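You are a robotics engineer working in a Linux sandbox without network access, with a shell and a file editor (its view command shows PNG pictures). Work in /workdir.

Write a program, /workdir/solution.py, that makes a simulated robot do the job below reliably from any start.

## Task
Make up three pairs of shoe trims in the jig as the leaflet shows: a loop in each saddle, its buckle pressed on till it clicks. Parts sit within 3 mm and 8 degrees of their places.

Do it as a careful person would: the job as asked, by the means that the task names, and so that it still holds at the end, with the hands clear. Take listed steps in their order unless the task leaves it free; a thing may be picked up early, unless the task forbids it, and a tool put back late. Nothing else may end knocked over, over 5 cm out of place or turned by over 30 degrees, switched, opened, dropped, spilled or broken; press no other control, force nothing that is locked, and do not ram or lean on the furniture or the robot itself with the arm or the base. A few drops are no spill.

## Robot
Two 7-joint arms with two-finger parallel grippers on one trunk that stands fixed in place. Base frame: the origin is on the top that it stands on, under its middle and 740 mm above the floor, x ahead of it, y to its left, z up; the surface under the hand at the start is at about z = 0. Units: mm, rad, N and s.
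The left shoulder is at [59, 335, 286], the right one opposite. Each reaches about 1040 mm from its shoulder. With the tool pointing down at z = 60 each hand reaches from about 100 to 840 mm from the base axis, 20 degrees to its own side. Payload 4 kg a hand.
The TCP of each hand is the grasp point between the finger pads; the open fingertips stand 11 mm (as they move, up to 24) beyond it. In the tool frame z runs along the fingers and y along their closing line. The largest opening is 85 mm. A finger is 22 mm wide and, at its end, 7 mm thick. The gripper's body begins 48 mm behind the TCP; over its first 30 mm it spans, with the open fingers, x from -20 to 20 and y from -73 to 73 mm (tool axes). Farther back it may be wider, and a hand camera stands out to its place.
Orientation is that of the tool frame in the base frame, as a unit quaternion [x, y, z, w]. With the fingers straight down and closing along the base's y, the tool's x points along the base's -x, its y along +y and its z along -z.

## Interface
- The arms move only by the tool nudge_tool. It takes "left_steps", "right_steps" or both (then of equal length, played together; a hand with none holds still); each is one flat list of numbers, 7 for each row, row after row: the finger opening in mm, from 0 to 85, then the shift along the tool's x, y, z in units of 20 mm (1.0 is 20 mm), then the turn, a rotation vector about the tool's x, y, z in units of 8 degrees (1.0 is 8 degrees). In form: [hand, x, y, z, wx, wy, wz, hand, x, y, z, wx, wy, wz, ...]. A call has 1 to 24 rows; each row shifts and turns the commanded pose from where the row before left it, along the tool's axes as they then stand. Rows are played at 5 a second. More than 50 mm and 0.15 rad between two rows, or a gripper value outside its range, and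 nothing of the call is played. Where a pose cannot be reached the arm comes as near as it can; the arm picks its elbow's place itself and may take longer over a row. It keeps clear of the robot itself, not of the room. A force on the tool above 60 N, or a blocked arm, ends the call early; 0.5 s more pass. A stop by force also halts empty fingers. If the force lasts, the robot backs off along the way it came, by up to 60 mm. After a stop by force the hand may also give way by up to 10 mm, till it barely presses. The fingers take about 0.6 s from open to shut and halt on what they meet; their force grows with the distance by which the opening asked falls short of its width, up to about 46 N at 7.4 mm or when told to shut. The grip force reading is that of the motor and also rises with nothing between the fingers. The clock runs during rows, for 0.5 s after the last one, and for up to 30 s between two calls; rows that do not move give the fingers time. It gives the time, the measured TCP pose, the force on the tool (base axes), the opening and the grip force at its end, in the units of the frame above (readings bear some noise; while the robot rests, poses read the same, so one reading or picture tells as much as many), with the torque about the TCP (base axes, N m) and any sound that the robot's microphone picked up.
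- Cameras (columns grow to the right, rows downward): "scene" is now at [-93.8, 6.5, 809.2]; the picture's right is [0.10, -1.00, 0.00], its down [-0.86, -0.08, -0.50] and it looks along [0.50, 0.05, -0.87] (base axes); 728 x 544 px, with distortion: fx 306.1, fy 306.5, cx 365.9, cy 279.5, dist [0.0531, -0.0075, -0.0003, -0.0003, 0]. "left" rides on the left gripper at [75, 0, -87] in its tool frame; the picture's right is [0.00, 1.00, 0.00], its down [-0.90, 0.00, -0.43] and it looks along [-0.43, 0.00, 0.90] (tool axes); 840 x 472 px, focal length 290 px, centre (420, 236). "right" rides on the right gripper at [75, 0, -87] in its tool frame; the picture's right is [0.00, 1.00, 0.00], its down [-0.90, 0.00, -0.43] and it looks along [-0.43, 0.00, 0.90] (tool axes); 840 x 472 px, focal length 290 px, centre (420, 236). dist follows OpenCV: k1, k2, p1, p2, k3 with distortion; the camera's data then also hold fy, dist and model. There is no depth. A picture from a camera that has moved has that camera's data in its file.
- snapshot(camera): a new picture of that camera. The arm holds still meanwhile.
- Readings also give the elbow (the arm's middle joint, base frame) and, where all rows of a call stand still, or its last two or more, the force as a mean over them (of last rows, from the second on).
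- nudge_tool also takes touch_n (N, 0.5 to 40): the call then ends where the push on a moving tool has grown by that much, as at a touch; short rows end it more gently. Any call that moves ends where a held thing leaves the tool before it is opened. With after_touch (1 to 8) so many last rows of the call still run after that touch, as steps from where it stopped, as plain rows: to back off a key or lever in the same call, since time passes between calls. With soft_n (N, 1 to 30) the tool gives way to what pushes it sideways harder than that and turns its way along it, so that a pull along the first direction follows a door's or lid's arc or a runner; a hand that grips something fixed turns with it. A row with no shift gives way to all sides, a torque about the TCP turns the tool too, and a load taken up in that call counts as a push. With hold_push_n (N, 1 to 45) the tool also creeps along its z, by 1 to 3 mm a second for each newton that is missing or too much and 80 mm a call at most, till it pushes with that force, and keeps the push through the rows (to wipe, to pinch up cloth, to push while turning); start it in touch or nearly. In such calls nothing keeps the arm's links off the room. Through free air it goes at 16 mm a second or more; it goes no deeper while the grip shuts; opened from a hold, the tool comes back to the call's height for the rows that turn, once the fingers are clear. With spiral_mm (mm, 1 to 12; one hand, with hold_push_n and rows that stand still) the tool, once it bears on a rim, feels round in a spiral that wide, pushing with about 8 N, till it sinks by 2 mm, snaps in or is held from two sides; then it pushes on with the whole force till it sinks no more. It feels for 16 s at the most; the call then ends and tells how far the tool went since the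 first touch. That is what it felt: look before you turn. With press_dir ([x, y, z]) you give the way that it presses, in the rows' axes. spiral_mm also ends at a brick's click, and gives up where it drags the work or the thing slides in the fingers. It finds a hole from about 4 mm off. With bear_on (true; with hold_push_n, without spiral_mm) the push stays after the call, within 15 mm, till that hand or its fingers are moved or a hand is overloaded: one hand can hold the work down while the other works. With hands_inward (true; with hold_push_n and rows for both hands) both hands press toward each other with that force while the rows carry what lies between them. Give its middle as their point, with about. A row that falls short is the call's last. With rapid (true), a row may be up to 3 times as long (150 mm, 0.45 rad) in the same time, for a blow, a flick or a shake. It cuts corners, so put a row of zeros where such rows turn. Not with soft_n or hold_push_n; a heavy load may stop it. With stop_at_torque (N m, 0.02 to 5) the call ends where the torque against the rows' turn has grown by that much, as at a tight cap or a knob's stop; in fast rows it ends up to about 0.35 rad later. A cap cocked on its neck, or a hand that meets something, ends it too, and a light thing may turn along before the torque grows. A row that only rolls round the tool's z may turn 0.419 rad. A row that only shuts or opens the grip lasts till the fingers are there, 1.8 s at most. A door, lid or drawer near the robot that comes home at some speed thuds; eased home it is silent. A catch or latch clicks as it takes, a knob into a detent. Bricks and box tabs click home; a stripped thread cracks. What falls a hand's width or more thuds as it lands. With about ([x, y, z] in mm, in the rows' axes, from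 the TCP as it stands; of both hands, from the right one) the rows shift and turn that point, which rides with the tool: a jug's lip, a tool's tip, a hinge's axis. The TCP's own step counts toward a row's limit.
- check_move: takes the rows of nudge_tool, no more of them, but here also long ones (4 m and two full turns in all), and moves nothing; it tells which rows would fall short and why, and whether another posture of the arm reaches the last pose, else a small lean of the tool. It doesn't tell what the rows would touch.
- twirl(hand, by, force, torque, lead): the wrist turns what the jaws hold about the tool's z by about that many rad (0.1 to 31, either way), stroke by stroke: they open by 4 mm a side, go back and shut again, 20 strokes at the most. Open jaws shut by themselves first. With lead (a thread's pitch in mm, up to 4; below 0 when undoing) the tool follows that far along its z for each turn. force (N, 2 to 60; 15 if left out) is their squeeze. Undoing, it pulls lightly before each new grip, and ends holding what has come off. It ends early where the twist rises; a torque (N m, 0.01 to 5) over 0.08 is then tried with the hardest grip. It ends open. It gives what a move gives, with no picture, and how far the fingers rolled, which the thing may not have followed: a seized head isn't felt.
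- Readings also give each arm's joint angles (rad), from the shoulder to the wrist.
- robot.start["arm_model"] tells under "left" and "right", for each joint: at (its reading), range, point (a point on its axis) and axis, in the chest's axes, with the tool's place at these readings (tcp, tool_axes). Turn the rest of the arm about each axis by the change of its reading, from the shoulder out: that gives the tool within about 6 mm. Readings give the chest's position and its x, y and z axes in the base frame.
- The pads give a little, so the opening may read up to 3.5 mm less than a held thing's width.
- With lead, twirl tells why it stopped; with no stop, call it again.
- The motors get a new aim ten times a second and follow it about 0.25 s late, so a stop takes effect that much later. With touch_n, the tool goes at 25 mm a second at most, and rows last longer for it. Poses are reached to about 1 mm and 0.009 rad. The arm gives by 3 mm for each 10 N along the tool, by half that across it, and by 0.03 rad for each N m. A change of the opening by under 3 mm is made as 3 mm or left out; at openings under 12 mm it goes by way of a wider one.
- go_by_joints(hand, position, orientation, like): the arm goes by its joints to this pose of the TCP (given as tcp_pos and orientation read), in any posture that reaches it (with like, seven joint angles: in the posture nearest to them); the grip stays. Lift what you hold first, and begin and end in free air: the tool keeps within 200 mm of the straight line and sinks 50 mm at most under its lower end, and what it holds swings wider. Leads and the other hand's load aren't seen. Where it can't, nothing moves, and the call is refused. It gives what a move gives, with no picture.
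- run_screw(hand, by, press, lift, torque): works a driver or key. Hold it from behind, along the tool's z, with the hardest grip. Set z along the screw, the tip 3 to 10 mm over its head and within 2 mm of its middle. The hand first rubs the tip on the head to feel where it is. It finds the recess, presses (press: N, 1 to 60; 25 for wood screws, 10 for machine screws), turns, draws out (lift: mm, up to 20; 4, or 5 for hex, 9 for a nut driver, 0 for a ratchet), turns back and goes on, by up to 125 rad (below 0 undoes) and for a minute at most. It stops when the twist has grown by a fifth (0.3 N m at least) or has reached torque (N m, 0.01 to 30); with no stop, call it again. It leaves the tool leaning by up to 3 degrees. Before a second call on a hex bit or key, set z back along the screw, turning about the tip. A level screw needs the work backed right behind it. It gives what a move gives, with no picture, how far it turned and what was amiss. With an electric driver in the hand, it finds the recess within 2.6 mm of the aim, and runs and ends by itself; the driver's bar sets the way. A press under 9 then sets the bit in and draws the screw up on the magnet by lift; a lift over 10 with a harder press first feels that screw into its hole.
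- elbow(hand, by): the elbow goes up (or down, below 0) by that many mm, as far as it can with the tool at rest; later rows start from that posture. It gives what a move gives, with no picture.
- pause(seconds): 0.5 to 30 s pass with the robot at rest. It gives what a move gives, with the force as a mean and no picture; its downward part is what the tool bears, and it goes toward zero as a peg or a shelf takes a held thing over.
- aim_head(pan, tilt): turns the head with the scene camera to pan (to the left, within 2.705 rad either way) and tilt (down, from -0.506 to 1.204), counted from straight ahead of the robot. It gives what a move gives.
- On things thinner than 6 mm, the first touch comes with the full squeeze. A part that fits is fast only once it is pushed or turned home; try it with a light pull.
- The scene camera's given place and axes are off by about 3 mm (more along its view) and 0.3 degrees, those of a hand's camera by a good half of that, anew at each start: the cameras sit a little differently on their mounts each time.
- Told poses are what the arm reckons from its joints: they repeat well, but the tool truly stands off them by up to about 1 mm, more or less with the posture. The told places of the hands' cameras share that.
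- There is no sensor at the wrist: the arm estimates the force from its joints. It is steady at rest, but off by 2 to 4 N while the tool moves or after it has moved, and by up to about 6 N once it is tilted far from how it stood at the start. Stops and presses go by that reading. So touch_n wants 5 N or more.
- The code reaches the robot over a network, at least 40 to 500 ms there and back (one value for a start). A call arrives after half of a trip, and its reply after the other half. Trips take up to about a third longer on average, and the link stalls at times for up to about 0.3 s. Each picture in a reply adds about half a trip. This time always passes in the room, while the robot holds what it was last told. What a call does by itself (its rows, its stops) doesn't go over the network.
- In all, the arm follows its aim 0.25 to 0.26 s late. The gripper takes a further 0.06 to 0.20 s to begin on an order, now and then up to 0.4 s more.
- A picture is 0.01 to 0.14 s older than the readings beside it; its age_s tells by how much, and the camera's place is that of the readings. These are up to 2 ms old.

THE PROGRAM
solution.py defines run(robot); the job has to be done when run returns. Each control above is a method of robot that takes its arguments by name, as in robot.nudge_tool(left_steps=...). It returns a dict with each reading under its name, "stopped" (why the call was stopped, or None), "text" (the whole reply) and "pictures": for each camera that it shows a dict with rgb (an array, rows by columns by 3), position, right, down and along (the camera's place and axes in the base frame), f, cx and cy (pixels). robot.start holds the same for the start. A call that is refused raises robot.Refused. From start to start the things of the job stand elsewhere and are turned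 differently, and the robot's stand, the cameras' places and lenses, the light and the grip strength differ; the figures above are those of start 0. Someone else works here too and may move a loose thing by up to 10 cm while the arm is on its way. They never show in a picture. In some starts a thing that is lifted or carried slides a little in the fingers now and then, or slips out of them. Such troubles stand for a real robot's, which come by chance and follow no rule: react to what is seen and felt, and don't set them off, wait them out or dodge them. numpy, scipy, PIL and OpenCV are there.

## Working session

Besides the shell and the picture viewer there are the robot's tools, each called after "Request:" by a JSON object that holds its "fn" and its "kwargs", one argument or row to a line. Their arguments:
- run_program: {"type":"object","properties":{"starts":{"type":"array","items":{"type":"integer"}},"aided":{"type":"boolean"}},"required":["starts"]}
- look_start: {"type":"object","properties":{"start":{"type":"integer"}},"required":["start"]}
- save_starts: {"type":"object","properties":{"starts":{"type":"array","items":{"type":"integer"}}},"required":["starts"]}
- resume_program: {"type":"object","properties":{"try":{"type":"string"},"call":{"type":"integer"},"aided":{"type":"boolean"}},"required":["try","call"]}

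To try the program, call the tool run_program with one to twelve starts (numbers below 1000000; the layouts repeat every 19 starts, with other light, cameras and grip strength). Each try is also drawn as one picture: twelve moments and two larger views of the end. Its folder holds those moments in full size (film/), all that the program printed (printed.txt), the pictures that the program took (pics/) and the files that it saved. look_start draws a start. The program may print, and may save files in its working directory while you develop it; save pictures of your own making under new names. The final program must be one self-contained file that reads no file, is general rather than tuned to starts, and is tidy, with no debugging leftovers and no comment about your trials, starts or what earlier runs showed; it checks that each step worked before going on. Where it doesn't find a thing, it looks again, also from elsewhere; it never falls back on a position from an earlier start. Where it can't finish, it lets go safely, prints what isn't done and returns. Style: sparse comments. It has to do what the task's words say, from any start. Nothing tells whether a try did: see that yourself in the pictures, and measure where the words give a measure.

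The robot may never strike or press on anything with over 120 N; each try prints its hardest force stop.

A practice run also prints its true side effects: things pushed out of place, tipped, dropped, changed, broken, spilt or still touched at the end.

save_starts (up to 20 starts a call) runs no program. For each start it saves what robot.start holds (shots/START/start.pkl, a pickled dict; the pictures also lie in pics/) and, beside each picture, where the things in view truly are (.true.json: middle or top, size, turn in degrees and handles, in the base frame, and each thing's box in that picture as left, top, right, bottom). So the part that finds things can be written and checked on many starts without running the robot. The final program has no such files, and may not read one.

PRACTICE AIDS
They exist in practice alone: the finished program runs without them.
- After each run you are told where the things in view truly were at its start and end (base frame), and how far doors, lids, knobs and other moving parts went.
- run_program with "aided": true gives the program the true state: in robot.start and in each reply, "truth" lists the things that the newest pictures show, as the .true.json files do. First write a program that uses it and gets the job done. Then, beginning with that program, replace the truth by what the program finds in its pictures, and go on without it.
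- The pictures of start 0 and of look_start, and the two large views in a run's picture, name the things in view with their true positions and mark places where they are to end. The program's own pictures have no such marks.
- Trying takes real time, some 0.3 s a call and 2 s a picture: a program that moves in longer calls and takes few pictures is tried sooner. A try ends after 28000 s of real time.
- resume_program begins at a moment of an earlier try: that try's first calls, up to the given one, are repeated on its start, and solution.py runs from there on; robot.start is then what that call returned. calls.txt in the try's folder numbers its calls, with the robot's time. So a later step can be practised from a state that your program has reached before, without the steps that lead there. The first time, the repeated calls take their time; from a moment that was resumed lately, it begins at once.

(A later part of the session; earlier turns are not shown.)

Request:
{"fn": "run_program", "kwargs": {
  "starts": [59,61,70,77,46,47,54],
  "aided": true
}}

```text
start 59: the program ran to its end; ended at 1954 s after 1065 calls; force stops 1, the hardest at 60 N; side effects: none; picture: runs/036_start59/film.png
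truly, at the start (base frame, mm): slotted loop middle [236.0, 313.0, 6.0], turned 64.0 degrees; slotted loop middle [171.0, 153.0, 6.0], turned -87.0 degrees; slotted loop middle [237.0, 128.0, 24.0], turned -92.0 degrees; slotted loop middle [436.0, 47.0, 6.0], turned -63.0 degrees; slotted loop middle [308.0, 288.0, 6.0], turned 94.0 degrees; slotted loop middle [368.0, 152.0, 24.0], turned -18.0 degrees; pronged buckle middle [253.0, -378.0, 23.0], turned 29.0 degrees; pronged buckle middle [268.0, -228.0, 23.0], turned 30.0 degrees; pronged buckle middle [191.0, -275.0, 23.0], turned 31.0 degrees; pronged buckle middle [299.0, -280.0, 23.0], turned 32.0 degrees; pronged buckle middle [222.0, -326.0, 23.0], turned 33.0 degrees; pronged buckle middle [330.0, -331.0, 23.0], turned 34.0 degrees; leaflet middle [603.0, -59.0, 133.0], turned -85.0 degrees; buckle rest middle [261.0, -303.0, 9.0], turned -59.0 degrees; loop rest middle [319.0, 159.0, 9.0], turned -90.0 degrees
truly, at the end (base frame, mm): slotted loop middle [267.0, 14.0, 32.0], turned 0.0 degrees; slotted loop middle [355.0, 14.0, 32.0], turned 0.0 degrees; slotted loop middle [355.0, -50.0, 32.0], turned 180.0 degrees; slotted loop middle [267.0, -50.0, 32.0], turned 0.0 degrees; slotted loop middle [266.0, -114.0, 32.0], turned 0.0 degrees; slotted loop middle [355.0, -114.0, 32.0], turned 0.0 degrees; pronged buckle middle [267.0, 14.0, 38.0], turned 0.0 degrees; pronged buckle middle [355.0, 14.0, 38.0], turned 0.0 degrees; pronged buckle middle [355.0, -50.0, 38.0], turned 1.0 degrees; pronged buckle middle [267.0, -50.0, 38.0], turned 0.0 degrees; pronged buckle middle [355.0, -114.0, 38.0], turned 1.0 degrees; pronged buckle middle [266.0, -114.0, 38.0], turned 180.0 degrees; fine hole punch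 middle [305.0, 454.0, 34.0], turned -90.0 degrees; wide hole punch middle [355.0, 454.0, 34.0], turned -90.0 degrees; leather swatch middle [279.0, -700.0, 19.0], turned -90.0 degrees; leather swatch middle [357.0, -700.0, 19.0], turned -90.0 degrees
All six trims are made up.

start 61: the program ran to its end; ended at 1175 s after 661 calls; force stops 2, the hardest at 60 N; side effects: none; picture: runs/036_start61/film.png
truly, at the start (base frame, mm): slotted loop middle [406.0, 392.0, 15.0], turned -165.0 degrees; slotted loop middle [174.0, 176.0, 12.0], turned 35.0 degrees; slotted loop middle [168.0, -23.0, 6.0], turned 15.0 degrees; slotted loop middle [182.0, 315.0, 13.0], turned 112.0 degrees; slotted loop middle [224.0, 382.0, 16.0], turned -168.0 degrees; slotted loop middle [321.0, 404.0, 16.0], turned -133.0 degrees; pronged buckle middle [337.0, -216.0, 23.0], turned 4.0 degrees; pronged buckle middle [414.0, -88.0, 23.0], turned 5.0 degrees; pronged buckle middle [324.0, -97.0, 23.0], turned 6.0 degrees; pronged buckle middle [420.0, -147.0, 23.0], turned 7.0 degrees; pronged buckle middle [330.0, -157.0, 23.0], turned 8.0 degrees; pronged buckle middle [426.0, -207.0, 23.0], turned 9.0 degrees; leaflet middle [594.0, 214.0, 133.0], turned -91.0 degrees; loop rest middle [291.0, 348.0, 9.0], turned -106.0 degrees; gauge peg middle [355.0, 516.0, 45.0], turned -90.0 degrees; buckle rest middle [375.0, -152.0, 9.0], turned -84.0 degrees
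truly, at the end (base frame, mm): slotted loop middle [355.0, 164.0, 32.0], turned -180.0 degrees; slotted loop middle [268.0, 164.0, 32.0], turned -180.0 degrees; slotted loop middle [355.0, 100.0, 32.0], turned 0.0 degrees; slotted loop middle [267.0, 100.0, 32.0], turned 180.0 degrees; slotted loop middle [267.0, 36.0, 32.0], turned -180.0 degrees; slotted loop middle [355.0, 36.0, 32.0], turned -180.0 degrees; pronged buckle middle [355.0, 164.0, 38.0], turned 0.0 degrees; pronged buckle middle [268.0, 164.0, 38.0], turned 0.0 degrees; pronged buckle middle [355.0, 100.0, 38.0], turned 0.0 degrees; pronged buckle middle [267.0, 100.0, 38.0], turned 1.0 degrees; pronged buckle middle [355.0, 36.0, 38.0], turned 0.0 degrees; pronged buckle middle [267.0, 36.0, 38.0], turned 0.0 degrees; gauge peg middle [305.0, 560.0, 45.0], turned -90.0 degrees; fine hole punch middle [305.0, 604.0, 34.0], turned -90.0 degrees; wide hole punch middle [355.0, 604.0, 34.0], turned -90.0 degrees; fine hole punch middle [355.0, 560.0, 34.0], turned -90.0 degrees
All six trims are made up.

start 70: the program ran to its end; ended at 2025 s after 1055 calls; force stops 1, the hardest at 60 N; side effects: none; picture: runs/036_start70/film.png
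truly, at the start (base frame, mm): slotted loop middle [413.0, -313.0, 13.0], turned -107.0 degrees; slotted loop middle [395.0, -124.0, 6.0], turned 108.0 degrees; slotted loop middle [134.0, -398.0, 6.0], turned 7.0 degrees; slotted loop middle [319.0, -190.0, 13.0], turned -1.0 degrees; slotted loop middle [144.0, -114.0, 6.0], turned -124.0 degrees; slotted loop middle [254.0, -120.0, 16.0], turned 83.0 degrees; pronged buckle middle [161.0, -568.0, 23.0], turned -22.0 degrees; pronged buckle middle [287.0, -486.0, 23.0], turned -21.0 degrees; pronged buckle middle [202.0, -455.0, 23.0], turned -20.0 degrees; pronged buckle middle [266.0, -543.0, 23.0], turned -19.0 degrees; pronged buckle middle [182.0, -512.0, 23.0], turned -18.0 degrees; pronged buckle middle [245.0, -599.0, 23.0], turned -17.0 degrees; leaflet middle [575.0, -254.0, 133.0], turned -86.0 degrees; gauge peg middle [355.0, 116.0, 45.0], turned -90.0 degrees; buckle rest middle [224.0, -527.0, 9.0], turned -110.0 degrees; wide hole punch middle [305.0, 116.0, 34.0], turned -90.0 degrees
truly, at the end (base frame, mm): slotted loop middle [267.0, -236.0, 32.0], turned -180.0 degrees; slotted loop middle [355.0, -236.0, 32.0], turned 0.0 degrees; slotted loop middle [355.0, -300.0, 32.0], turned 0.0 degrees; slotted loop middle [267.0, -300.0, 32.0], turned 0.0 degrees; slotted loop middle [267.0, -364.0, 32.0], turned -180.0 degrees; slotted loop middle [355.0, -364.0, 32.0], turned 0.0 degrees; pronged buckle middle [267.0, -236.0, 38.0], turned 180.0 degrees; pronged buckle middle [355.0, -236.0, 38.0], turned 0.0 degrees; pronged buckle middle [267.0, -300.0, 38.0], turned 1.0 degrees; pronged buckle middle [355.0, -300.0, 38.0], turned 0.0 degrees; pronged buckle middle [355.0, -364.0, 38.0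], turned 0.0 degrees; pronged buckle middle [267.0, -364.0, 38.0], turned 179.0 degrees; buckle rest middle [221.0, -527.0, 9.0], turned -109.0 degrees; leaflet middle [609.0, 390.0, 133.0], turned -90.0 degrees
All six trims are made up.

start 77: the program ran to its end; ended at 2805 s after 1356 calls; force stops 0; side effects: tj buckle gold1 is still touched; picture: runs/036_start77/film.png
truly, at the start (base frame, mm): slotted loop middle [167.0, 132.0, 6.0], turned 88.0 degrees; slotted loop middle [208.0, 238.0, 9.0], turned 158.0 degrees; slotted loop middle [353.0, 213.0, 12.0], turned 179.0 degrees; slotted loop middle [168.0, 397.0, 6.0], turned -167.0 degrees; slotted loop middle [443.0, 381.0, 6.0], turned -35.0 degrees; slotted loop middle [206.0, 37.0, 18.0], turned -92.0 degrees; pronged buckle middle [157.0, -175.0, 23.0], turned -3.0 degrees; pronged buckle middle [249.0, -57.0, 23.0], turned -2.0 degrees; pronged buckle middle [160.0, -55.0, 23.0], turned -1.0 degrees; pronged buckle middle [248.0, -116.0, 23.0], turned 0.0 degrees; pronged buckle middle [158.0, -115.0, 23.0], turned 1.0 degrees; pronged buckle middle [247.0, -176.0, 23.0], turned 2.0 degrees; leaflet middle [529.0, 34.0, 133.0], turned -91.0 degrees; gauge peg middle [355.0, 516.0, 45.0], turned -90.0 degrees; fine hole punch middle [355.0, 560.0, 34.0], turned -90.0 degrees; wide hole punch middle [305.0, 516.0, 34.0], turned -90.0 degrees
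truly, at the end (base frame, mm): slotted loop middle [267.0, 164.0, 32.0], turned -180.0 degrees; slotted loop middle [355.0, 164.0, 32.0], turned 180.0 degrees; slotted loop middle [267.0, 100.0, 32.0], turned 0.0 degrees; slotted loop middle [355.0, 100.0, 32.0], turned 0.0 degrees; slotted loop middle [267.0, 36.0, 32.0], turned -180.0 degrees; slotted loop middle [355.0, 36.0, 32.0], turned 0.0 degrees; pronged buckle middle [355.0, 164.0, 38.0], turned 1.0 degrees; pronged buckle middle [267.0, 164.0, 38.0], turned 0.0 degrees; pronged buckle middle [355.0, 100.0, 38.0], turned 0.0 degrees; pronged buckle middle [267.0, 100.0, 38.0], turned -1.0 degrees; pronged buckle middle [355.0, 36.0, 38.0], turned 1.0 degrees; pronged buckle middle [269.0, 35.0, 87.0], turned 0.0 degrees; buckle rest middle [203.0, -116.0, 9.0], turned -91.0 degrees; gauge peg middle [305.0, 560.0, 45.0], turned -90.0 degrees; leaflet middle [529.0, 34.0, 133.0], turned -91.0 degrees; fine hole punch middle [305.0, 604.0, 34.0], turned -90.0 degrees

start 46: the program ran to its end; ended at 1587 s after 823 calls; force stops 0; side effects: none; picture: runs/036_start46/film.png
truly, at the start (base frame, mm): slotted loop middle [165.0, 306.0, 6.0], turned 104.0 degrees; slotted loop middle [469.0, 400.0, 12.0], turned 97.0 degrees; slotted loop middle [391.0, 259.0, 15.0], turned 59.0 degrees; slotted loop middle [413.0, 171.0, 12.0], turned 111.0 degrees; slotted loop middle [216.0, 450.0, 6.0], turned -44.0 degrees; slotted loop middle [484.0, 299.0, 9.0], turned 73.0 degrees; pronged buckle middle [284.0, -230.0, 23.0], turned 23.0 degrees; pronged buckle middle [314.0, -83.0, 23.0], turned 24.0 degrees; pronged buckle middle [233.0, -121.0, 23.0], turned 25.0 degrees;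 pronged buckle middle [340.0, -137.0, 23.0], turned 26.0 degrees; pronged buckle middle [258.0, -175.0, 23.0], turned 27.0 degrees; pronged buckle middle [365.0, -191.0, 23.0], turned 28.0 degrees; leaflet middle [578.0, 12.0, 133.0], turned -88.0 degrees; loop rest middle [372.0, 347.0, 9.0], turned -92.0 degrees; buckle rest middle [299.0, -156.0, 9.0], turned -65.0 degrees; gauge peg middle [355.0, 516.0, 45.0], turned -90.0 degrees
truly, at the end (base frame, mm): slotted loop middle [356.0, 164.0, 32.0], turned -180.0 degrees; slotted loop middle [267.0, 164.0, 32.0], turned -180.0 degrees; slotted loop middle [356.0, 100.0, 32.0], turned 0.0 degrees; slotted loop middle [267.0, 100.0, 32.0], turned -180.0 degrees; slotted loop middle [267.0, 36.0, 32.0], turned 0.0 degrees; slotted loop middle [355.0, 36.0, 32.0], turned 0.0 degrees; pronged buckle middle [356.0, 164.0, 38.0], turned 0.0 degrees; pronged buckle middle [267.0, 164.0, 38.0], turned 0.0 degrees; pronged buckle middle [356.0, 100.0, 38.0], turned 0.0 degrees; pronged buckle middle [267.0, 100.0, 38.0], turned 0.0 degrees; pronged buckle middle [355.0, 36.0, 38.0], turned 0.0 degrees; pronged buckle middle [267.0, 36.0, 38.0], turned 0.0 degrees; gauge peg middle [305.0, 560.0, 45.0], turned -90.0 degrees; fine hole punch middle [305.0, 604.0, 34.0], turned -90.0 degrees; wide hole punch middle [355.0, 604.0, 34.0], turned -90.0 degrees; fine hole punch middle [355.0, 560.0, 34.0], turned -90.0 degrees
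All six trims are made up.

start 47: the program ran to its end; ended at 1083 s after 565 calls; force stops 0; side effects: none; picture: runs/036_start47/film.png
truly, at the start (base frame, mm): slotted loop middle [284.0, 382.0, 9.0], turned -146.0 degrees; slotted loop middle [131.0, 253.0, 6.0], turned -79.0 degrees; slotted loop middle [264.0, 174.0, 6.0], turned -167.0 degrees; slotted loop middle [369.0, 119.0, 12.0], turned 118.0 degrees; slotted loop middle [375.0, 357.0, 15.0], turned 55.0 degrees; slotted loop middle [399.0, 262.0, 12.0], turned 8.0 degrees; pronged buckle middle [82.0, -209.0, 23.0], turned -13.0 degrees; pronged buckle middle [193.0, -109.0, 23.0], turned -12.0 degrees; pronged buckle middle [105.0, -92.0, 23.0], turned -11.0 degrees; pronged buckle middle [182.0, -168.0, 23.0], turned -10.0 degrees; pronged buckle middle [94.0, -151.0, 23.0], turned -9.0 degrees; pronged buckle middle [170.0, -227.0, 23.0], turned -8.0 degrees; leaflet middle [548.0, -22.0, 133.0], turned -84.0 degrees; loop rest middle [311.0, 279.0, 9.0], turned -87.0 degrees; gauge peg middle [305.0, 466.0, 45.0], turned -90.0 degrees; wide hole punch middle [255.0, 466.0, 34.0], turned -90.0 degrees
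truly, at the end (base frame, mm): slotted loop middle [305.0, 114.0, 32.0], turned 180.0 degrees; slotted loop middle [217.0, 114.0, 32.0], turned 0.0 degrees; slotted loop middle [305.0, 50.0, 32.0], turned -180.0 degrees; slotted loop middle [217.0, 50.0, 32.0], turned -180.0 degrees; slotted loop middle [305.0, -14.0, 32.0], turned 0.0 degrees; slotted loop middle [217.0, -14.0, 32.0], turned 180.0 degrees; pronged buckle middle [217.0, 114.0, 38.0], turned 1.0 degrees; pronged buckle middle [305.0, 114.0, 38.0], turned 1.0 degrees; pronged buckle middle [305.0, 50.0, 38.0], turned 0.0 degrees; pronged buckle middle [217.0, 50.0, 38.0], turned 0.0 degrees; pronged buckle middle [305.0, -14.0, 38.0], turned 1.0 degrees; pronged buckle middle [217.0, -14.0, 38.0], turned 1.0 degrees; wide hole punch middle [305.0, 554.0, 34.0], turned -90.0 degrees; fine hole punch middle [255.0, 554.0, 34.0], turned -90.0 degrees; gauge peg middle [255.0, 510.0, 45.0], turned -90.0 degrees; fine hole punch middle [305.0, 510.0, 34.0], turned -90.0 degrees
All six trims are made up.

start 54: the program ran to its end; ended at 1033 s after 529 calls; force stops 0; side effects: none; picture: runs/036_start54/film.png
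truly, at the start (base frame, mm): slotted loop middle [355.0, 362.0, 6.0], turned 139.0 degrees; slotted loop middle [143.0, 393.0, 6.0], turned -14.0 degrees; slotted loop middle [127.0, 251.0, 6.0], turned 70.0 degrees; slotted loop middle [367.0, 232.0, 9.0], turned 86.0 degrees; slotted loop middle [278.0, 333.0, 15.0], turned 103.0 degrees; slotted loop middle [196.0, 268.0, 16.0], turned 114.0 degrees; pronged buckle middle [94.0, -241.0, 23.0], turned 11.0 degrees; pronged buckle middle [155.0, -104.0, 23.0], turned 12.0 degrees; pronged buckle middle [68.0, -124.0, 23.0], turned 13.0 degrees; pronged buckle middle [169.0, -163.0, 23.0], turned 14.0 degrees; pronged buckle middle [81.0, -183.0, 23.0], turned 15.0 degrees; pronged buckle middle [182.0, -221.0, 23.0], turned 16.0 degrees; leaflet middle [522.0, 20.0, 133.0], turned -84.0 degrees; gauge peg middle [305.0, 466.0, 45.0], turned -90.0 degrees; loop rest middle [255.0, 270.0, 9.0], turned -90.0 degrees; fine hole punch middle [305.0, 510.0, 34.0], turned -90.0 degrees
truly, at the end (base frame, mm): slotted loop middle [305.0, 114.0, 32.0], turned 0.0 degrees; slotted loop middle [218.0, 114.0, 32.0], turned 0.0 degrees; slotted loop middle [217.0, 50.0, 32.0], turned 0.0 degrees; slotted loop middle [305.0, 50.0, 32.0], turned 0.0 degrees; slotted loop middle [305.0, -14.0, 32.0], turned 0.0 degrees; slotted loop middle [217.0, -14.0, 32.0], turned 0.0 degrees; pronged buckle middle [218.0, 114.0, 38.0], turned 0.0 degrees; pronged buckle middle [305.0, 114.0, 38.0], turned 0.0 degrees; pronged buckle middle [217.0, 50.0, 38.0], turned 1.0 degrees; pronged buckle middle [305.0, 50.0, 38.0], turned 1.0 degrees; pronged buckle middle [305.0, -14.0, 38.0], turned 2.0 degrees; pronged buckle middle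 [217.0, -14.0, 38.0], turned 1.0 degrees; wide hole punch middle [305.0, 554.0, 34.0], turned -90.0 degrees; fine hole punch middle [255.0, 554.0, 34.0], turned -90.0 degrees; gauge peg middle [255.0, 510.0, 45.0], turned -90.0 degrees; fine hole punch middle [305.0, 510.0, 34.0], turned -90.0 degrees
All six trims are made up.
```

```bash
cd /workdir; ./cz 036_start77 0 99999 60 210; tail -1 runs/036_start*/log.txt | grep END
```

```text
S 
#94 redL [206 34 18] y88 t0 i:0.88 t0 e[-0 -0 0]0 p:L w66/0 laid [140 20 6] y150 t0 
#140 tanL [165 131 5] y88 t178 i:0.82 t177 e[-1 1 -0]178 p:L w29/57 LEFT F:lay_aside1470 F:put_back1483 laid [165 133 5] y88 t177 S 
#180 tanL [131 127 5] y70 t177 i:0.74 t177 e[-0 -0 0]180 REF REF REF F:pick1442 
#193 tanL [131 126 6] y70 t177 i:0.84 t179 e[-0 0 -0]180 REF REF REF F:pick1442 
#206 tanL [131 127 5] y70 t179 i:0.82 t178 e[-0 0 -0]180 p:L w66/12 laid [380 -60 6] y180 t180 
#228 tanL [380 -60 6] y180 t180 i:0.78 t179 e[-0 -0 -0]180 p:L w66/1 laid [360 -140 6] y120 t180 
#247 tanL [360 -140 6] y120 t180 i:0.82 t177 e[-0 -1 -0]178 p:R w29/57 laid [320 -260 6] y90 t0 
#298 blackL [350 213 7] y-2 t157 i:0.77 t151 e[-0 0 -0 ]153 p:L w66/37 laid [360 -60 6] y150 t0 
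#345 redL [442 381 7 ] y144 t2 i:0.95 t0 e[-0 0 0]0 p:L w29/0 insT sitsT* A6 
#526 silverB [245 -116 22] y0 t0 i:0.44 t0 e[-0 -0 -0]0 p:L w29/0 LEFT F:deliver1529 S sitsT* A2 
#577 silverB [263 69 16] y-167 t180 i:0.36 t180 e[-0 0 -0]180 p:L w55/0 laid [360 -60 4] y-150 t180 
#603 silverB [360 -60 4] y-150 t180 i:0.58 t180 e[-0 -0 -0]180 p:L w29/60 laid [420 460 4] y-90 t0 
#673 goldB [246 -177 22] y3 t0 i:0.60 t0 e[-0 -0 -0]0 i:0.61 t0 e[0 -2 -0]0 p:R w29/6 insT sitsT pressF 
#713 goldB [266 34 34] y-1 t0 i:0.59 t0 e[0 -1 3 ]1 F:pick1456 
#726 goldB [266 34 37 ] y-0 t0 i:0.58 t0 e[-0 0 2]0 F:pick1456 
#741 goldB [266 41 36] y-0 t0 i:0.55 t0 e[0 -1 2]0 SHOVE None SHOVE None F:pick1456 
#755 goldB [267 39 36] y0 t0 i:0.53 t38 e[-0 -0 2]37 F:pick1456 
#774 goldB [266 45 36] y178 t38 i:0.52 t36 e[0 -1 2]36 SHOVE None SHOVE None F:pick1456 
#792 goldB [267 44 36] y-1 t36 i:0.27 t120 e[1 -2 2]115 p:R w8/30 laid [140 60 4] y60 t0 
#821 goldB [140 60 4] y60 t0 i:0.58 t0 e[-0 0 -0]0 p:L w29/0 insF insF insF laid [360 -60 4] y180 t0 
#862 goldB [360 -60 4] y180 t0 i:0.64 t0 e[-1 0 -0]0 p:L w29/0 insF insF insF insF insF insF laid [460 340 4] y180 t0 
#920 goldB [460 340 4] y180 t0 i:0.59 t0 e[-0 0 -0]0 p:L w29/0 insF insF insF insF insF insF laid [440 460 4] y120 t0 
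#979 goldB [440 460 4] y120 t0 i:0.51 t0 e[0 0 -0]0 p:L w29/0 insF insF insF insF insF insF F:lay_aside1470 F:lay_aside1470 F:lay_aside1470 F:lay_aside1470 F:lay_aside1470 F:put_back1483 laid [440 460 4] y119 t
#1061 goldB [440 460 4] y119 t0 i:0.55 t0 e[0 0 -0]0 p:L w29/0 insF insF insF LEFT insF S sitsT* sitsF A2 
#1145 goldB [189 113 4] y89 t0 sitsT* A2 S sitsT* A2 
#1186 redL [297 70 31] y175 t19 i:0.75 t20 e[0 -1 3 ]20 
#1196 redL [297 70 32 ] y175 t20 i:0.83 t19 e[0 -2 3 ]20 p:R w66/18 laid [360 -60 6] y-90 t0 
#1246 goldB [189 113 4] y89 t0 i:0.56 t0 e[-0 -0 -0]0 F:pick1456 
#1261 goldB [189 113 4] y89 t0 i:0.49 t0 e[-0 -1 -0]0 F:pick1456 
#1277 goldB [190 113 4] y89 t0 i:0.53 t0 e[-0 -1 -0]0 F:shove1415 SHOVE  [177 188 6] 
#1291 goldB [177 188 6] y89 t0 i:0.62 t0 e[-0 -1 -0]0 i:0.61 t0 e[-1 0 -0]0 F:pick1456 
#1312 goldB [182 181 4] y80 t0 i:0.57 t0 e[-0 0 -0]0 F:pick1456 
#1325 goldB [182 178 4] y83 t0 i:0.53 t0 e[-0 0 -0]0 SHOVE None F:shove1415 SHOVE  [180 226 4] 
#1340 goldB [180 226 4] y91 t0 i:0.50 t0 e[0 -1 -0]0 p:R w29/0 
END calls 1357 time 2805 real 2632 cpu 230 rss 355tail: option used in invalid context -- 1
```

```bash
cd /workdir; ./lg 036_start77 673 726 40 190; awk '$1>=690 && $1<=714' runs/036_start77/all.txt | cut -c1-170; ls runs/036_start77/pics | wc -l; ls runs/036_start77/pics | sed -n '1,3p'
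```

```text
 #673 press True
#673 t1446 choose gold buckle [246.9 -177.9 22.6] y3.0 t0.0
 #678 inspect left 0.60 [246.7 -176.3 22.6] y1.8 t0.0 err [-0.3 -0.3 -0.4] -0.2 tilt 0
 #684 inspect right 0.61 [247. -178. 22.6] y2.4 t0.0 err [0. -2. -0.4] 0.4 tilt 0
 #690 lower h -0.4 [249.2 -177.9 44.1] y-177.6 t174.0 off [-0.1 0.3] F [0.2, -0.9, -3.1]
 #692 pick right w29 lean 6
 #693 held w28.8  [-0.1 -1.4 21.2] pitch 5.9 roll -0.1 | was  [-0.1 -0.3 21.2] pitch 5.9 roll -0.1 err [-0. -1.3 0.1] 0.3 tilt 1
 #695 held w28.8  [-0.1 -1.5 21.2] pitch 5.9 roll -0.1 | was  [-0.1 -1.4 21.2] pitch 5.9 roll -0.1 err [-1. -1.7 -0.4] 0.9 tilt 1
 #698 lower h 2.3 [269. 35.4 59.1] y179.5 t174.1 off [0.6 0.8] F [1.5, -1.0, -1.0]
 #699  10  3 (right hand): it sank and bears again, or is held from two sides; the commanded pose is now the measured one 
 #699 insert True [-1.1 1.2 -5.6] w 28.8
 #701 deliver True
 #705 sits True buckle 5 [-0.9 -0.3 -3.6] y-1.2 t0.0 err [0.3 -1. 0.4] -0.0 tilt 1
 #710 lower h -2.5 [267.1 34.3 65.7] y90.1 t180.0 off [0.3 0.4] F [1.0, -0.5, -1.9]
 #713 press False
#713 t1535 choose gold buckle [266.3 34. 34.4] y-1.0 t0.0
 #717 inspect right 0.59 [266.1 34.1 37. ] y-0.4 t0.0 err [0.1 -1.9 3. ] 0.6 tilt 1
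 #723 lower h -0.3 [266.1 34.1 58.6] y-0.4 t180.0 off [0.3 -0.1] F [1.6, -1.1, -2.2]
 #726 FAIL pick 1456 right [266.1 34.1 58.6] y-0.4 t180.0 at [266.3 33.8 95.4] w 42.0
 #726 pick False
#726 t1557 choose gold buckle [266.1 34.1 37. ] y-0.4 t0.0
690 nudge r [249.1, -177.6, 43.7] F [0.2, -0.9, -3.1] w 43.1 0.1 42.0 {'touch_n': 6}  
691 nudge r [249.1, -177.6, 43.9] F [0.2, -1.0, -2.8] w 28.8 65.8 17.0   
692 nudge r [249.0, -177.7, 102.2] F [1.4, -0.7, -3.2] w 28.8 65.4 17.0   
694 go_by r [269.1, 35.9, 110.6] F [1.2, -1.5, -1.6] w 28.8 65.6    
697 nudge r [269.1, 35.5, 75.3] F [1.8, -1.3, -2.2] w 28.8 65.6 17.0 {'touch_n': 15}  
698 nudge r [269.6, 36.2, 61.4] F [1.5, -1.0, -1.0] w 28.8 65.1 17.0 {'touch_n': 6}  stopped in r: the force on the tool changed by as much as was asked; the
699 nudge r [267.9, 36.6, 53.5] F [1.1, -0.7, -2.0] w 28.8 65.7 17.0 {'hold_push_n': 10, 'spiral_mm': 4}  stopped in r it sank and bears again, or is held from two sides;
700 nudge r [267.9, 36.6, 53.4] F [1.4, -0.4, -3.0] w 40.0 0.1 40.0   
701 nudge r [268.4, 38.0, 100.8] F [1.8, -1.4, -1.5] w 40.0 0.1 40.0   
702 go_by r [315.8, 5.5, 122.5] F [1.4, -1.2, -2.4] w 40.0 0.1    
704 go_by r [265.7, 67.0, 133.6] F [-2.5, -2.6, -0.6] w 40.0 0.0    
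706 nudge r [265.9, 66.9, 133.4] F [-2.4, -2.5, -0.5] w 24.1 0.0 24.0   
707 go_by r [267.2, 34.7, 99.5] F [-0.1, -0.6, -1.9] w 24.1 0.1    
709 nudge r [267.1, 34.4, 81.6] F [-1.8, 0.2, -1.3] w 24.1 0.0 24.0 {'touch_n': 15}  
710 nudge r [267.4, 34.7, 63.2] F [1.0, -0.5, -1.9] w 24.1 0.1 24.0 {'touch_n': 6}  
711 nudge r [267.5, 35.2, 59.3] F [-1.5, -3.6, 15.0] w 24.4 2.2 24.0 {'hold_push_n': 14}  
712 nudge r [267.5, 35.1, 59.8] F [0.0, -0.5, 2.1] w 24.1 0.4 24.0 {'hold_push_n': 2}  
713 nudge r [267.0, 34.1, 98.1] F [1.2, -0.8, -2.0] w 24.1 0.0 24.0   
714 go_by r [266.7, -0.0, 129.8] F [1.7, -0.8, -3.5] w 24.1 0.1    
670
000_left.json
000_left.png
000_right.json
```

```bash
cd /workdir; ./lg 036_start77 1246 1345 40 190; awk '($1>=1254 && $1<=1261)||($1>=1305 && $1<=1312)||($1>=1319 && $1<=1325)' runs/036_start77/all.txt | cut -c1-150
```

```text
 #1246 sits True loop 5 [-0.3 -0. 0.7] y0.0 t0.0 err [-1. -0.2 0.7] -0.0 tilt 0
#1246 t2557 choose gold buckle [189.4 113.7 4.6] y89.3 t0.0
 #1252 inspect left 0.56 [189.7 113.6 4.6] y89.5 t0.0 err [-0.3 -0.4 -0.4] -0.5 tilt 0
 #1258 lower h -0.3 [173.1 114.7 26.5] y-0.0 t160.0 off [-0.6 -0.1] F [1.0, 0.2, 1.6]
 #1261 FAIL pick 1456 left [173.1 114.7 26.5] y-0.0 t160.0 at [173.5 115.1 99.3] w 49.3
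 #1261 pick False
#1261 t2590 choose gold buckle [189.7 113.6 4.6] y89.5 t0.0
 #1267 inspect right 0.49 [190.7 113.5 4.7] y89.7 t0.0 err [-0.3 -1.5 -0.3] -0.3 tilt 0
 #1274 lower h -0.5 [174.2 114.6 26.4] y-0.0 t160.0 off [-0.3 -0. ] F [2.1, 0.3, -3.1]
 #1277 FAIL pick 1456 right [174.2 114.6 26.4] y-0.0 t160.0 at [174. 114.7 99.6] w 49.6
 #1277 pick False
#1277 t2632 choose gold buckle [190.7 113.5 4.7] y89.7 t0.0
 #1282 inspect right 0.53 [190.4 113.3 4.6] y89.9 t0.0 err [-0.6 -1.7 -0.4] -0.1 tilt 0
 #1287 lower h 0.0 [189. 69.9 25. ] y-80.0 t180.0 off [0.3 -0.1] F [1.2, -1.4, -1.1]
 #1291 FAIL shove 1415 right [189. 69.9 25. ] y-80.0 t180.0 at [176.4 139.9 99.8] w 0.0
 #1291 SHOVE ('[189. 69.9 25. ] y-80.0 t180.0', array([175.8, 144.7, 25. ])) part [177.3 188.8 6.6] y89.9 t0.0
 #1291 pick None
#1291 t2664 choose gold buckle [177.3 188.8 6.6] y89.9 t0.0
 #1296 inspect right 0.62 [182.8 179.9 4.6] y80.9 t0.0 err [-0.2 -1.1 -0.4] -0.1 tilt 0
 #1303 inspect left 0.61 [182. 181.3 4.6] y80.7 t0.0 err [-1. 0.3 -0.4] -0.3 tilt 0
 #1309 lower h 0.3 [166.3 187.4 26. ] y-15.0 t160.0 off [-0.3 -0.4] F [1.4, 1.1, 0.5]
 #1312 FAIL pick 1456 left [166.3 187.4 26. ] y-15.0 t160.0 at [166.4 187.5 98.8] w 53.2
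 #1312 pick False
#1312 t2712 choose gold buckle [182. 181.3 4.6] y80.7 t0.0
 #1316 inspect left 0.57 [182.7 178.1 4.7] y83.1 t0.0 err [-0.3 0.1 -0.3] 0.1 tilt 0
 #1322 lower h -0.3 [180.3 195.8 26.4] y-60.0 t160.0 off [0.2 -0.2] F [-0.3, -1.0, 2.6]
 #1325 FAIL pick 1456 left [180.3 195.8 26.4] y-60.0 t160.0 at [180.4 196.2 99.8] w 45.1
 #1325 pick False
#1325 t2738 choose gold buckle [182.7 178.1 4.7] y83.1 t0.0
 #1329 inspect left 0.53 [189.4 163.3 4.6] y91.0 t0.0 err [-0.6 0.3 -0.4] 0.0 tilt 0
 #1329 SHOVE None part [189.4 163.3 4.6] y91.0 t0.0
 #1336 lower h -0.3 [186.5 119.9 25. ] y98.0 t180.0 off [-0.1 0. ] F [0.8, -1.3, -1.4]
 #1340 FAIL shove 1415 right [186.5 119.9 25. ] y98.0 t180.0 at [178. 178.8 100.6] w 0.0
 #1340 SHOVE ('[186.5 119.9 25. ] y98.0 t180.0', array([177.6, 183.2, 25. ])) part [180.7 226.7 4.8] y91.0 t0.0
 #1340 pick None
#1340 t2775 choose gold buckle [180.7 226.7 4.8] y91.0 t0.0
 #1345 inspect right 0.50 [195.4 216.4 4.6] y76.8 t0.0 err [0.4 -1.6 -0.4] -0.2 tilt 0
1254 go_by l [173.0, 114.7, 99.4] F [1.4, 0.6, 1.6] w 49.3 0.1    
1257 nudge l [172.4, 114.7, 42.6] F [0.3, -0.2, 0.8] w 49.3 0.0 49.0 {'touch_n': 15}  
1258 nudge l [172.5, 114.6, 26.2] F [1.0, 0.2, 1.6] w 49.3 0.1 49.0 {'touch_n': 6}  
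1259 nudge l [172.4, 114.6, 26.4] F [0.4, 0.6, 2.3] w 24.1 0.0 24.0   
1260 nudge l [172.4, 114.6, 26.4] F [0.9, 0.6, 1.9] w 49.3 0.0 49.0   
1261 nudge l [173.5, 115.1, 99.3] F [0.1, -2.0, 1.8] w 49.3 0.0 49.0   
1305 go_by l [166.5, 187.4, 99.0] F [-2.4, -1.3, 0.7] w 53.2 0.0    
1308 nudge l [165.3, 187.4, 42.1] F [0.4, 1.5, 1.6] w 53.2 0.1 53.0 {'touch_n': 15}  
1309 nudge l [166.0, 187.0, 26.3] F [1.4, 1.1, 0.5] w 53.2 0.1 53.0 {'touch_n': 6}  
1310 nudge l [166.1, 187.0, 26.3] F [1.4, 1.1, 0.5] w 28.0 0.1 28.0   
1311 nudge l [166.0, 187.0, 26.3] F [1.5, 1.2, 0.4] w 53.2 0.0 53.0   
1312 nudge l [166.4, 187.5, 98.8] F [0.1, -1.5, 1.5] w 53.2 0.1 53.0   
1321 nudge l [180.0, 196.1, 42.6] F [-1.4, 0.5, 2.7] w 45.1 0.1 45.0 {'touch_n': 15}  
1322 nudge l [180.5, 195.6, 26.1] F [-0.3, -1.0, 2.6] w 45.1 0.1 45.0 {'touch_n': 6}  
1323 nudge l [180.7, 195.2, 26.5] F [1.6, -1.1, 3.7] w 19.9 0.6 20.0   
1324 nudge l [180.7, 195.3, 26.5] F [1.3, -0.6, 2.5] w 45.1 0.0 45.0   
1325 nudge l [180.4, 196.2, 99.8] F [-1.2, -0.9, 1.8] w 45.1 0.2 45.0   
```

```bash
cd /workdir; for s in 59 70 46 61 47 54; do echo == $s; ./cz 036_start$s 0 99999 22 170; done
```

```text
== 59
S 
#44 tanL [237 313 6] y64 t2 i:0.83 t1 e[0 0 0]0 p:L w29/25 laid [440 300 6] y90 t0 
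#194 redL [309 287 5] y93 t0 i:0.89 t0 e[0 -0 -0]0 p:L w29/0 insT sitsT* A6 
#228 blackB [268 -230 22] y29 t0 i:0.61 t0 e[0 -1 -0]0 p:R w29/6 60N insT sitsT LEFT pressT 
#264 silverB [297 -281 22] y31 t0 i:0.60 t0 e[0 -1 -0]0 p:R w29/0 CHAOS (([27, -147, 5 ]), 39, 180) S 
#345 goldB [330 -331 22] y-146 t0 i:0.55 t0 e[-0 -1 -0]0 p:R w29/0 CHAOS (([26, -127, 7 ]), -128, 163) S sitsT* A4 
#398 goldB [222 -326 22] y32 t0 i:0.59 t0 e[-0 -0 -0]0 p:L w29/0 insT sitsT pressT S sitsT* A3 
#476 blackB [252 -378 22] y-151 t0 i:0.59 t0 e[-0 -1 -0]0 p:R w29/12 laid [420 -260 4] y30 t0 
#534 silverB [338 -201 4] y-144 t180 i:0.34 t180 e[-1 -0 -1]169 F:pick1456 
#555 silverB [337 -200 4] y-141 t180 i:0.38 t180 e[-0 -0 0]168 F:pick1456 
#575 silverB [329 -199 6] y23 t180 i:0.39 t180 e[-0 -1 1]169 F:shove1415 SHOVE  [334 -206 7] 
#595 silverB [334 -206 7] y16 t180 i:0.38 t180 e[-0 -1 0]170 F:pick1456 
#614 silverB [325 -200 5] y10 t180 i:0.35 t180 e[-0 -1 0]168 F:pick1456 
#632 silverB [322 -204 6] y35 t180 i:0.41 t180 e[-1 0 -0]167 F:shove1415 SHOVE  [313 -190 6 ] 
#652 silverB [313 -190 6 ] y30 t180 i:0.30 t180 e[-1 0 1]171 p:R w29/0 laid [440 -300 4] y-60 t180 
#677 silverB [233 447 20] y111 t47 i:False 
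#682 silverB [440 -300 4] y-60 t180 i:0.50 p:R w29/60 LEFT F:lay_aside1470 F:put_back1483 laid [439 -301 4] y-62 t180 S 
#728 silverB [372 -354 4] y0 t180 i:0.45 t180 e[-0 -0 -0]180 p:R w29/0 laid [400 -420 4] y-150 t180 
#754 silverB [400 -420 4] y-150 t180 i:0.46 p:R w29/0 laid [300 -460 4] y30 t180 
#779 silverB [300 -460 4] y30 t180 i:0.48 p:R w29/60 laid [460 -100 4] y-90 t0 
#806 silverB [460 -100 4] y-90 t0 i:0.46 t0 e[-0 -0 -0]0 p:R w29/0 laid [140 -60 4] y180 t0 
#875 goldB [349 -179 4] y63 t0 i:0.54 t180 e[-0 -0 -0]180 p:R w29/0 laid [440 -220 4] y90 t180 
== 70
S 
#45 tanL [411 -313 13] y73 t12 i:0.90 t10 e[0 -1 0]12 LEFT F:pick1456 
#58 tanL [413 -314 13] y72 t10 i:0.29 t169 e[-1 -10 0]178 p:R w66/11 S A12 
#132 blackL [319 -190 13 ] y-1 t34 i:0.90 t34 e[1 -1 0]35 p:R w29/35 CHAOS (([2, 128 , 6 ]), 2, 178) S 
#176 blackL [132 -398 7] y7 t3 i:0.91 t0 e[0 -0 0]0 p:R w29/36 laid [420 -500 6] y0 t0 
#197 blackL [313 -173 6] y-178 t175 i:0.90 t179 e[0 -0 0]180 p:R w66/1 laid [420 20 6] y-120 t180 
#267 tanL [432 -270 5] y73 t177 i:0.82 t179 e[1 -0 0]180 p:R w66/1 F:lay_aside1470 F:lay_aside1470 F:lay_aside1470 F:lay_aside1470 F:lay_aside1470 F:put_back1483 laid [43
#286 tanL [432 -268 6] y73 t179 i:0.86 t176 e[1 -0 -0 ]178 p:R w66/6 F:lay_aside1470 F:lay_aside1470 F:lay_aside1470 F:lay_aside1470 F:lay_aside1470 F:put_back1483 laid [
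#304 tanL [436 -270 6 ] y75 t176 i:0.86 t179 e[0 -1 -0]180 p:R w66/24 laid [440 -580 6] y180 t180 
#325 tanL [440 -580 6] y180 t180 i:0.77 t177 e[1 -0 -0]178 p:R w29/58 laid [420 -460 6] y-90 t0 
#372 blackL [420 20 6] y-120 t180 i:0.78 t178 e[-0 -0 -0]179 p:L w29/59 laid [480 100 6] y60 t0 
#425 redL [144 -114 6 ] y55 t0 i:0.99 t0 e[1 -0 0]0 p:R w29/6 laid [420 -460 6] y0 t0 
#447 redL [420 -460 6] y0 t0 i:0.96 t0 e[1 -0 0 ]0 p:R w29/6 insT sitsT* A6 
#479 blackB [160 -569 22] y156 t0 i:0.63 t0 e[0 -0 -0]0 p:R w29/0 laid [160 -660 4] y150 t0 
#498 blackB [284 -484 19] y158 t0 i:0.63 t0 e[0 -0 -0]0 p:R w29/0 CHAOS (([-37, -205, 12 ]), -20, 14) S 
#541 blackB [274 -506 13] y159 t23 i:0.57 t18 e[0 -0 1]14 LEFT p:R w55/1 S 
#589 blackB [267 -505 10] y156 t0 i:0.55 t0 e[1 -0 -0]0 
#599 blackB [268 -505 10] y156 t0 i:0.58 t0 e[1 -0 -0]0 p:R w56/35 F:lay_aside1470 F:put_back1483 laid [268 -505 10] y156 t0 S 
#685 silverB [264 -542 22] y161 t0 i:0.55 t0 e[0 -0 -0]0 p:R w29/0 60N insT sitsT LEFT pressT 
#758 blackB [425 175 36] y91 t149 i:False S S 
#815 blackB [428 188 26] y88 t9 i:False S 
#883 silverB [199 -456 22] y160 t0 i:0.58 t0 e[1 -0 -0]0 p:R w29/18 laid [400 -500 4] y150 t0 
== 46
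S 
#121 tanL [467 399 13] y95 t28 i:0.82 t27 e[-0 -0 0]30 p:L w66/16 laid [460 500 6] y180 t0 
#167 blackL [416 169 11] y112 t13 i:0.69 t11 e[-0 0 0]11 p:L w66/11 laid [140 60 6] y60 t0 
#212 redL [216 451 6] y136 t0 i:0.90 t0 e[-0 0 0]0 p:L w29/24 insT sitsT* A6 
#279 silverB [340 -139 22] y25 t0 i:0.51 t0 e[0 -2 -0]0 p:R w29/0 insT sitsF S sitsT* A5 
#341 silverB [363 102 41] y-176 t16 i:0.45 t20 e[0 0 0]17 F:pick1456 
#358 silverB [363 102 41] y-177 t20 i:0.37 t17 e[0 0 0]16 F:pick1456 
#375 silverB [363 101 41] y179 t17 i:0.43 t16 e[-0 1 0]16 SHOVE None SHOVE None F:pick1456 
#392 silverB [363 100 41] y171 t16 i:0.54 t8 e[2 -2 0]6 F:pick1456 
#406 silverB [372 97 39] y-3 t8 i:0.44 t19 e[2 -1 -0]19 SHOVE None SHOVE None p:R w29/14 CHAOS (([34, 1, 41 ]), 2, 16) S sitsT* A5 
#461 silverB [233 -123 22] y25 t0 i:0.45 t16 e[1 -1 0]16 SHOVE None SHOVE None p:R w29/16 laid [140 60 4] y-150 t0 
#519 goldB [259 -177 22] y28 t0 i:0.53 t0 e[0 -2 -0]0 p:R w29/0 CHAOS (([34, -61, 41 ]), -1, 16) S sitsT* A4 
#571 goldB [346 34 38] y-179 t19 i:0.50 t14 e[1 -2 -0]16 F:pick1456 
#589 goldB [348 33 40] y-0 t14 i:0.48 t6 e[-0 0 0]6 p:L w29/6 CHAOS (([14, -62, 39 ]), 0, 7) S sitsT* A4 
#685 blackB [314 -84 22] y22 t0 i:False 
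#689 blackB [314 -84 22] y22 t0 i:False 
END calls 823 time 1587 real 1548 cpu 155 rss 308
== 61
S 
#69 blackL [181 314 14 ] y111 t13 i:0.81 t13 e[0 -0 0]13 p:L w29/39 laid [140 60 6] y120 t0 
#115 redL [321 400 16] y46 t8 i:0.84 t9 e[-0 -0 -0]9 p:L w66/9 laid [440 260 6] y-30 t0 
#136 redL [218 378 15] y-167 t6 i:0.87 t8 e[-0 0 0]8 p:R w66/5 laid [180 -60 6] y150 t0 
#234 redL [180 -60 6] y150 t0 i:0.97 t0 e[-0 -0 -0]0 p:L w29/0 insT sitsT* A6 
#302 silverB [323 -95 22] y6 t0 i:0.54 t0 e[-0 1 -0]0 p:R w29/0 insT sitsT 60N pressT 
#339 goldB [425 -206 22] y-171 t0 i:0.57 t0 e[-0 0 -0]0 p:R w29/0 CHAOS (([111 , -246, 23 ]), 7, 0) S 
#384 goldB [307 -178 27] y-6 t7 i:0.67 t0 e[-1 0 -0]0 F:pick1456 
#470 silverB [421 -148 22] y6 t0 i:False S 
#540 goldB [318 -189 10] y173 t0 i:0.60 t0 e[-0 0 -0]0 F:pick1456 
#553 goldB [319 -191 10] y-6 t0 i:0.61 t0 e[0 0 -0]0 F:shove1415 SHOVE  [276 -194 10] 
#567 goldB [276 -194 10] y167 t0 i:0.65 t6 e[1 -0 0]8 i:0.50 t7 e[-0 0 1]8 60N F:pick1456 
#588 goldB [281 -188 9] y149 t7 i:0.49 t9 e[-0 0 0]8 p:R w32/20 laid [180 -60 4] y-150 t0 
END calls 661 time 1175 real 1144 cpu 109 rss 353
== 47
S 
#72 blackL [263 175 6] y-166 t0 i:0.77 t1 e[-0 1 0]0 p:L w66/1 laid [400 20 6] y-120 t0 
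#117 redL [374 358 16] y54 t18 i:0.89 t17 e[-0 0 0]18 p:L w29/5 CHAOS (([131, 141, 6 ]), 15, 0) S 
#162 redL [398 262 12] y-171 t13 i:0.86 t13 e[-0 1 -0]13 p:L w66/6 laid [480 300 6] y-60 t0 
#182 redL [391 194 6] y-164 t1 i:0.84 t0 e[-0 1 0]0 p:L w66/1 laid [400 20 6] y60 t0 
#282 redL [480 300 6] y-60 t0 i:0.85 t0 e[-0 -0 0]0 p:L w29/1 insT sitsT* A6 
#314 blackB [81 -209 22] y166 t0 i:0.53 t0 e[-0 -0 -0]0 p:R w29/48 laid [300 -180 4] y-150 t0 
END calls 565 time 1083 real 1090 cpu 87 rss 308
== 54
S 
#45 tanL [143 392 6] y165 t1 i:0.91 t1 e[-0 -0 0]0 p:L w29/40 laid [440 300 6] y-120 t0 
#119 redL [195 267 15] y113 t6 i:0.98 t7 e[1 1 0]7 p:R w66/7 laid [300 -140 6] y30 t0 
#142 redL [280 334 15] y103 t6 i:0.89 t5 e[0 -0 0 ]6 p:L w66/15 laid [400 420 6] y30 t0 
#244 redL [300 -140 6] y30 t0 i:0.87 t0 e[1 0 -0]0 p:R w29/0 insT sitsT* A6 
#279 blackB [155 -103 22] y12 t0 i:0.61 t0 e[0 -0 -0]0 p:L w29/0 insT sitsT LEFT pressT 
#387 blackB [94 -242 22] y-168 t0 i:0.64 t0 e[1 0 -0]0 p:R w29/36 laid [300 -140 4] y-150 t0 
END calls 529 time 1033 real 1073 cpu 70 rss 308
```

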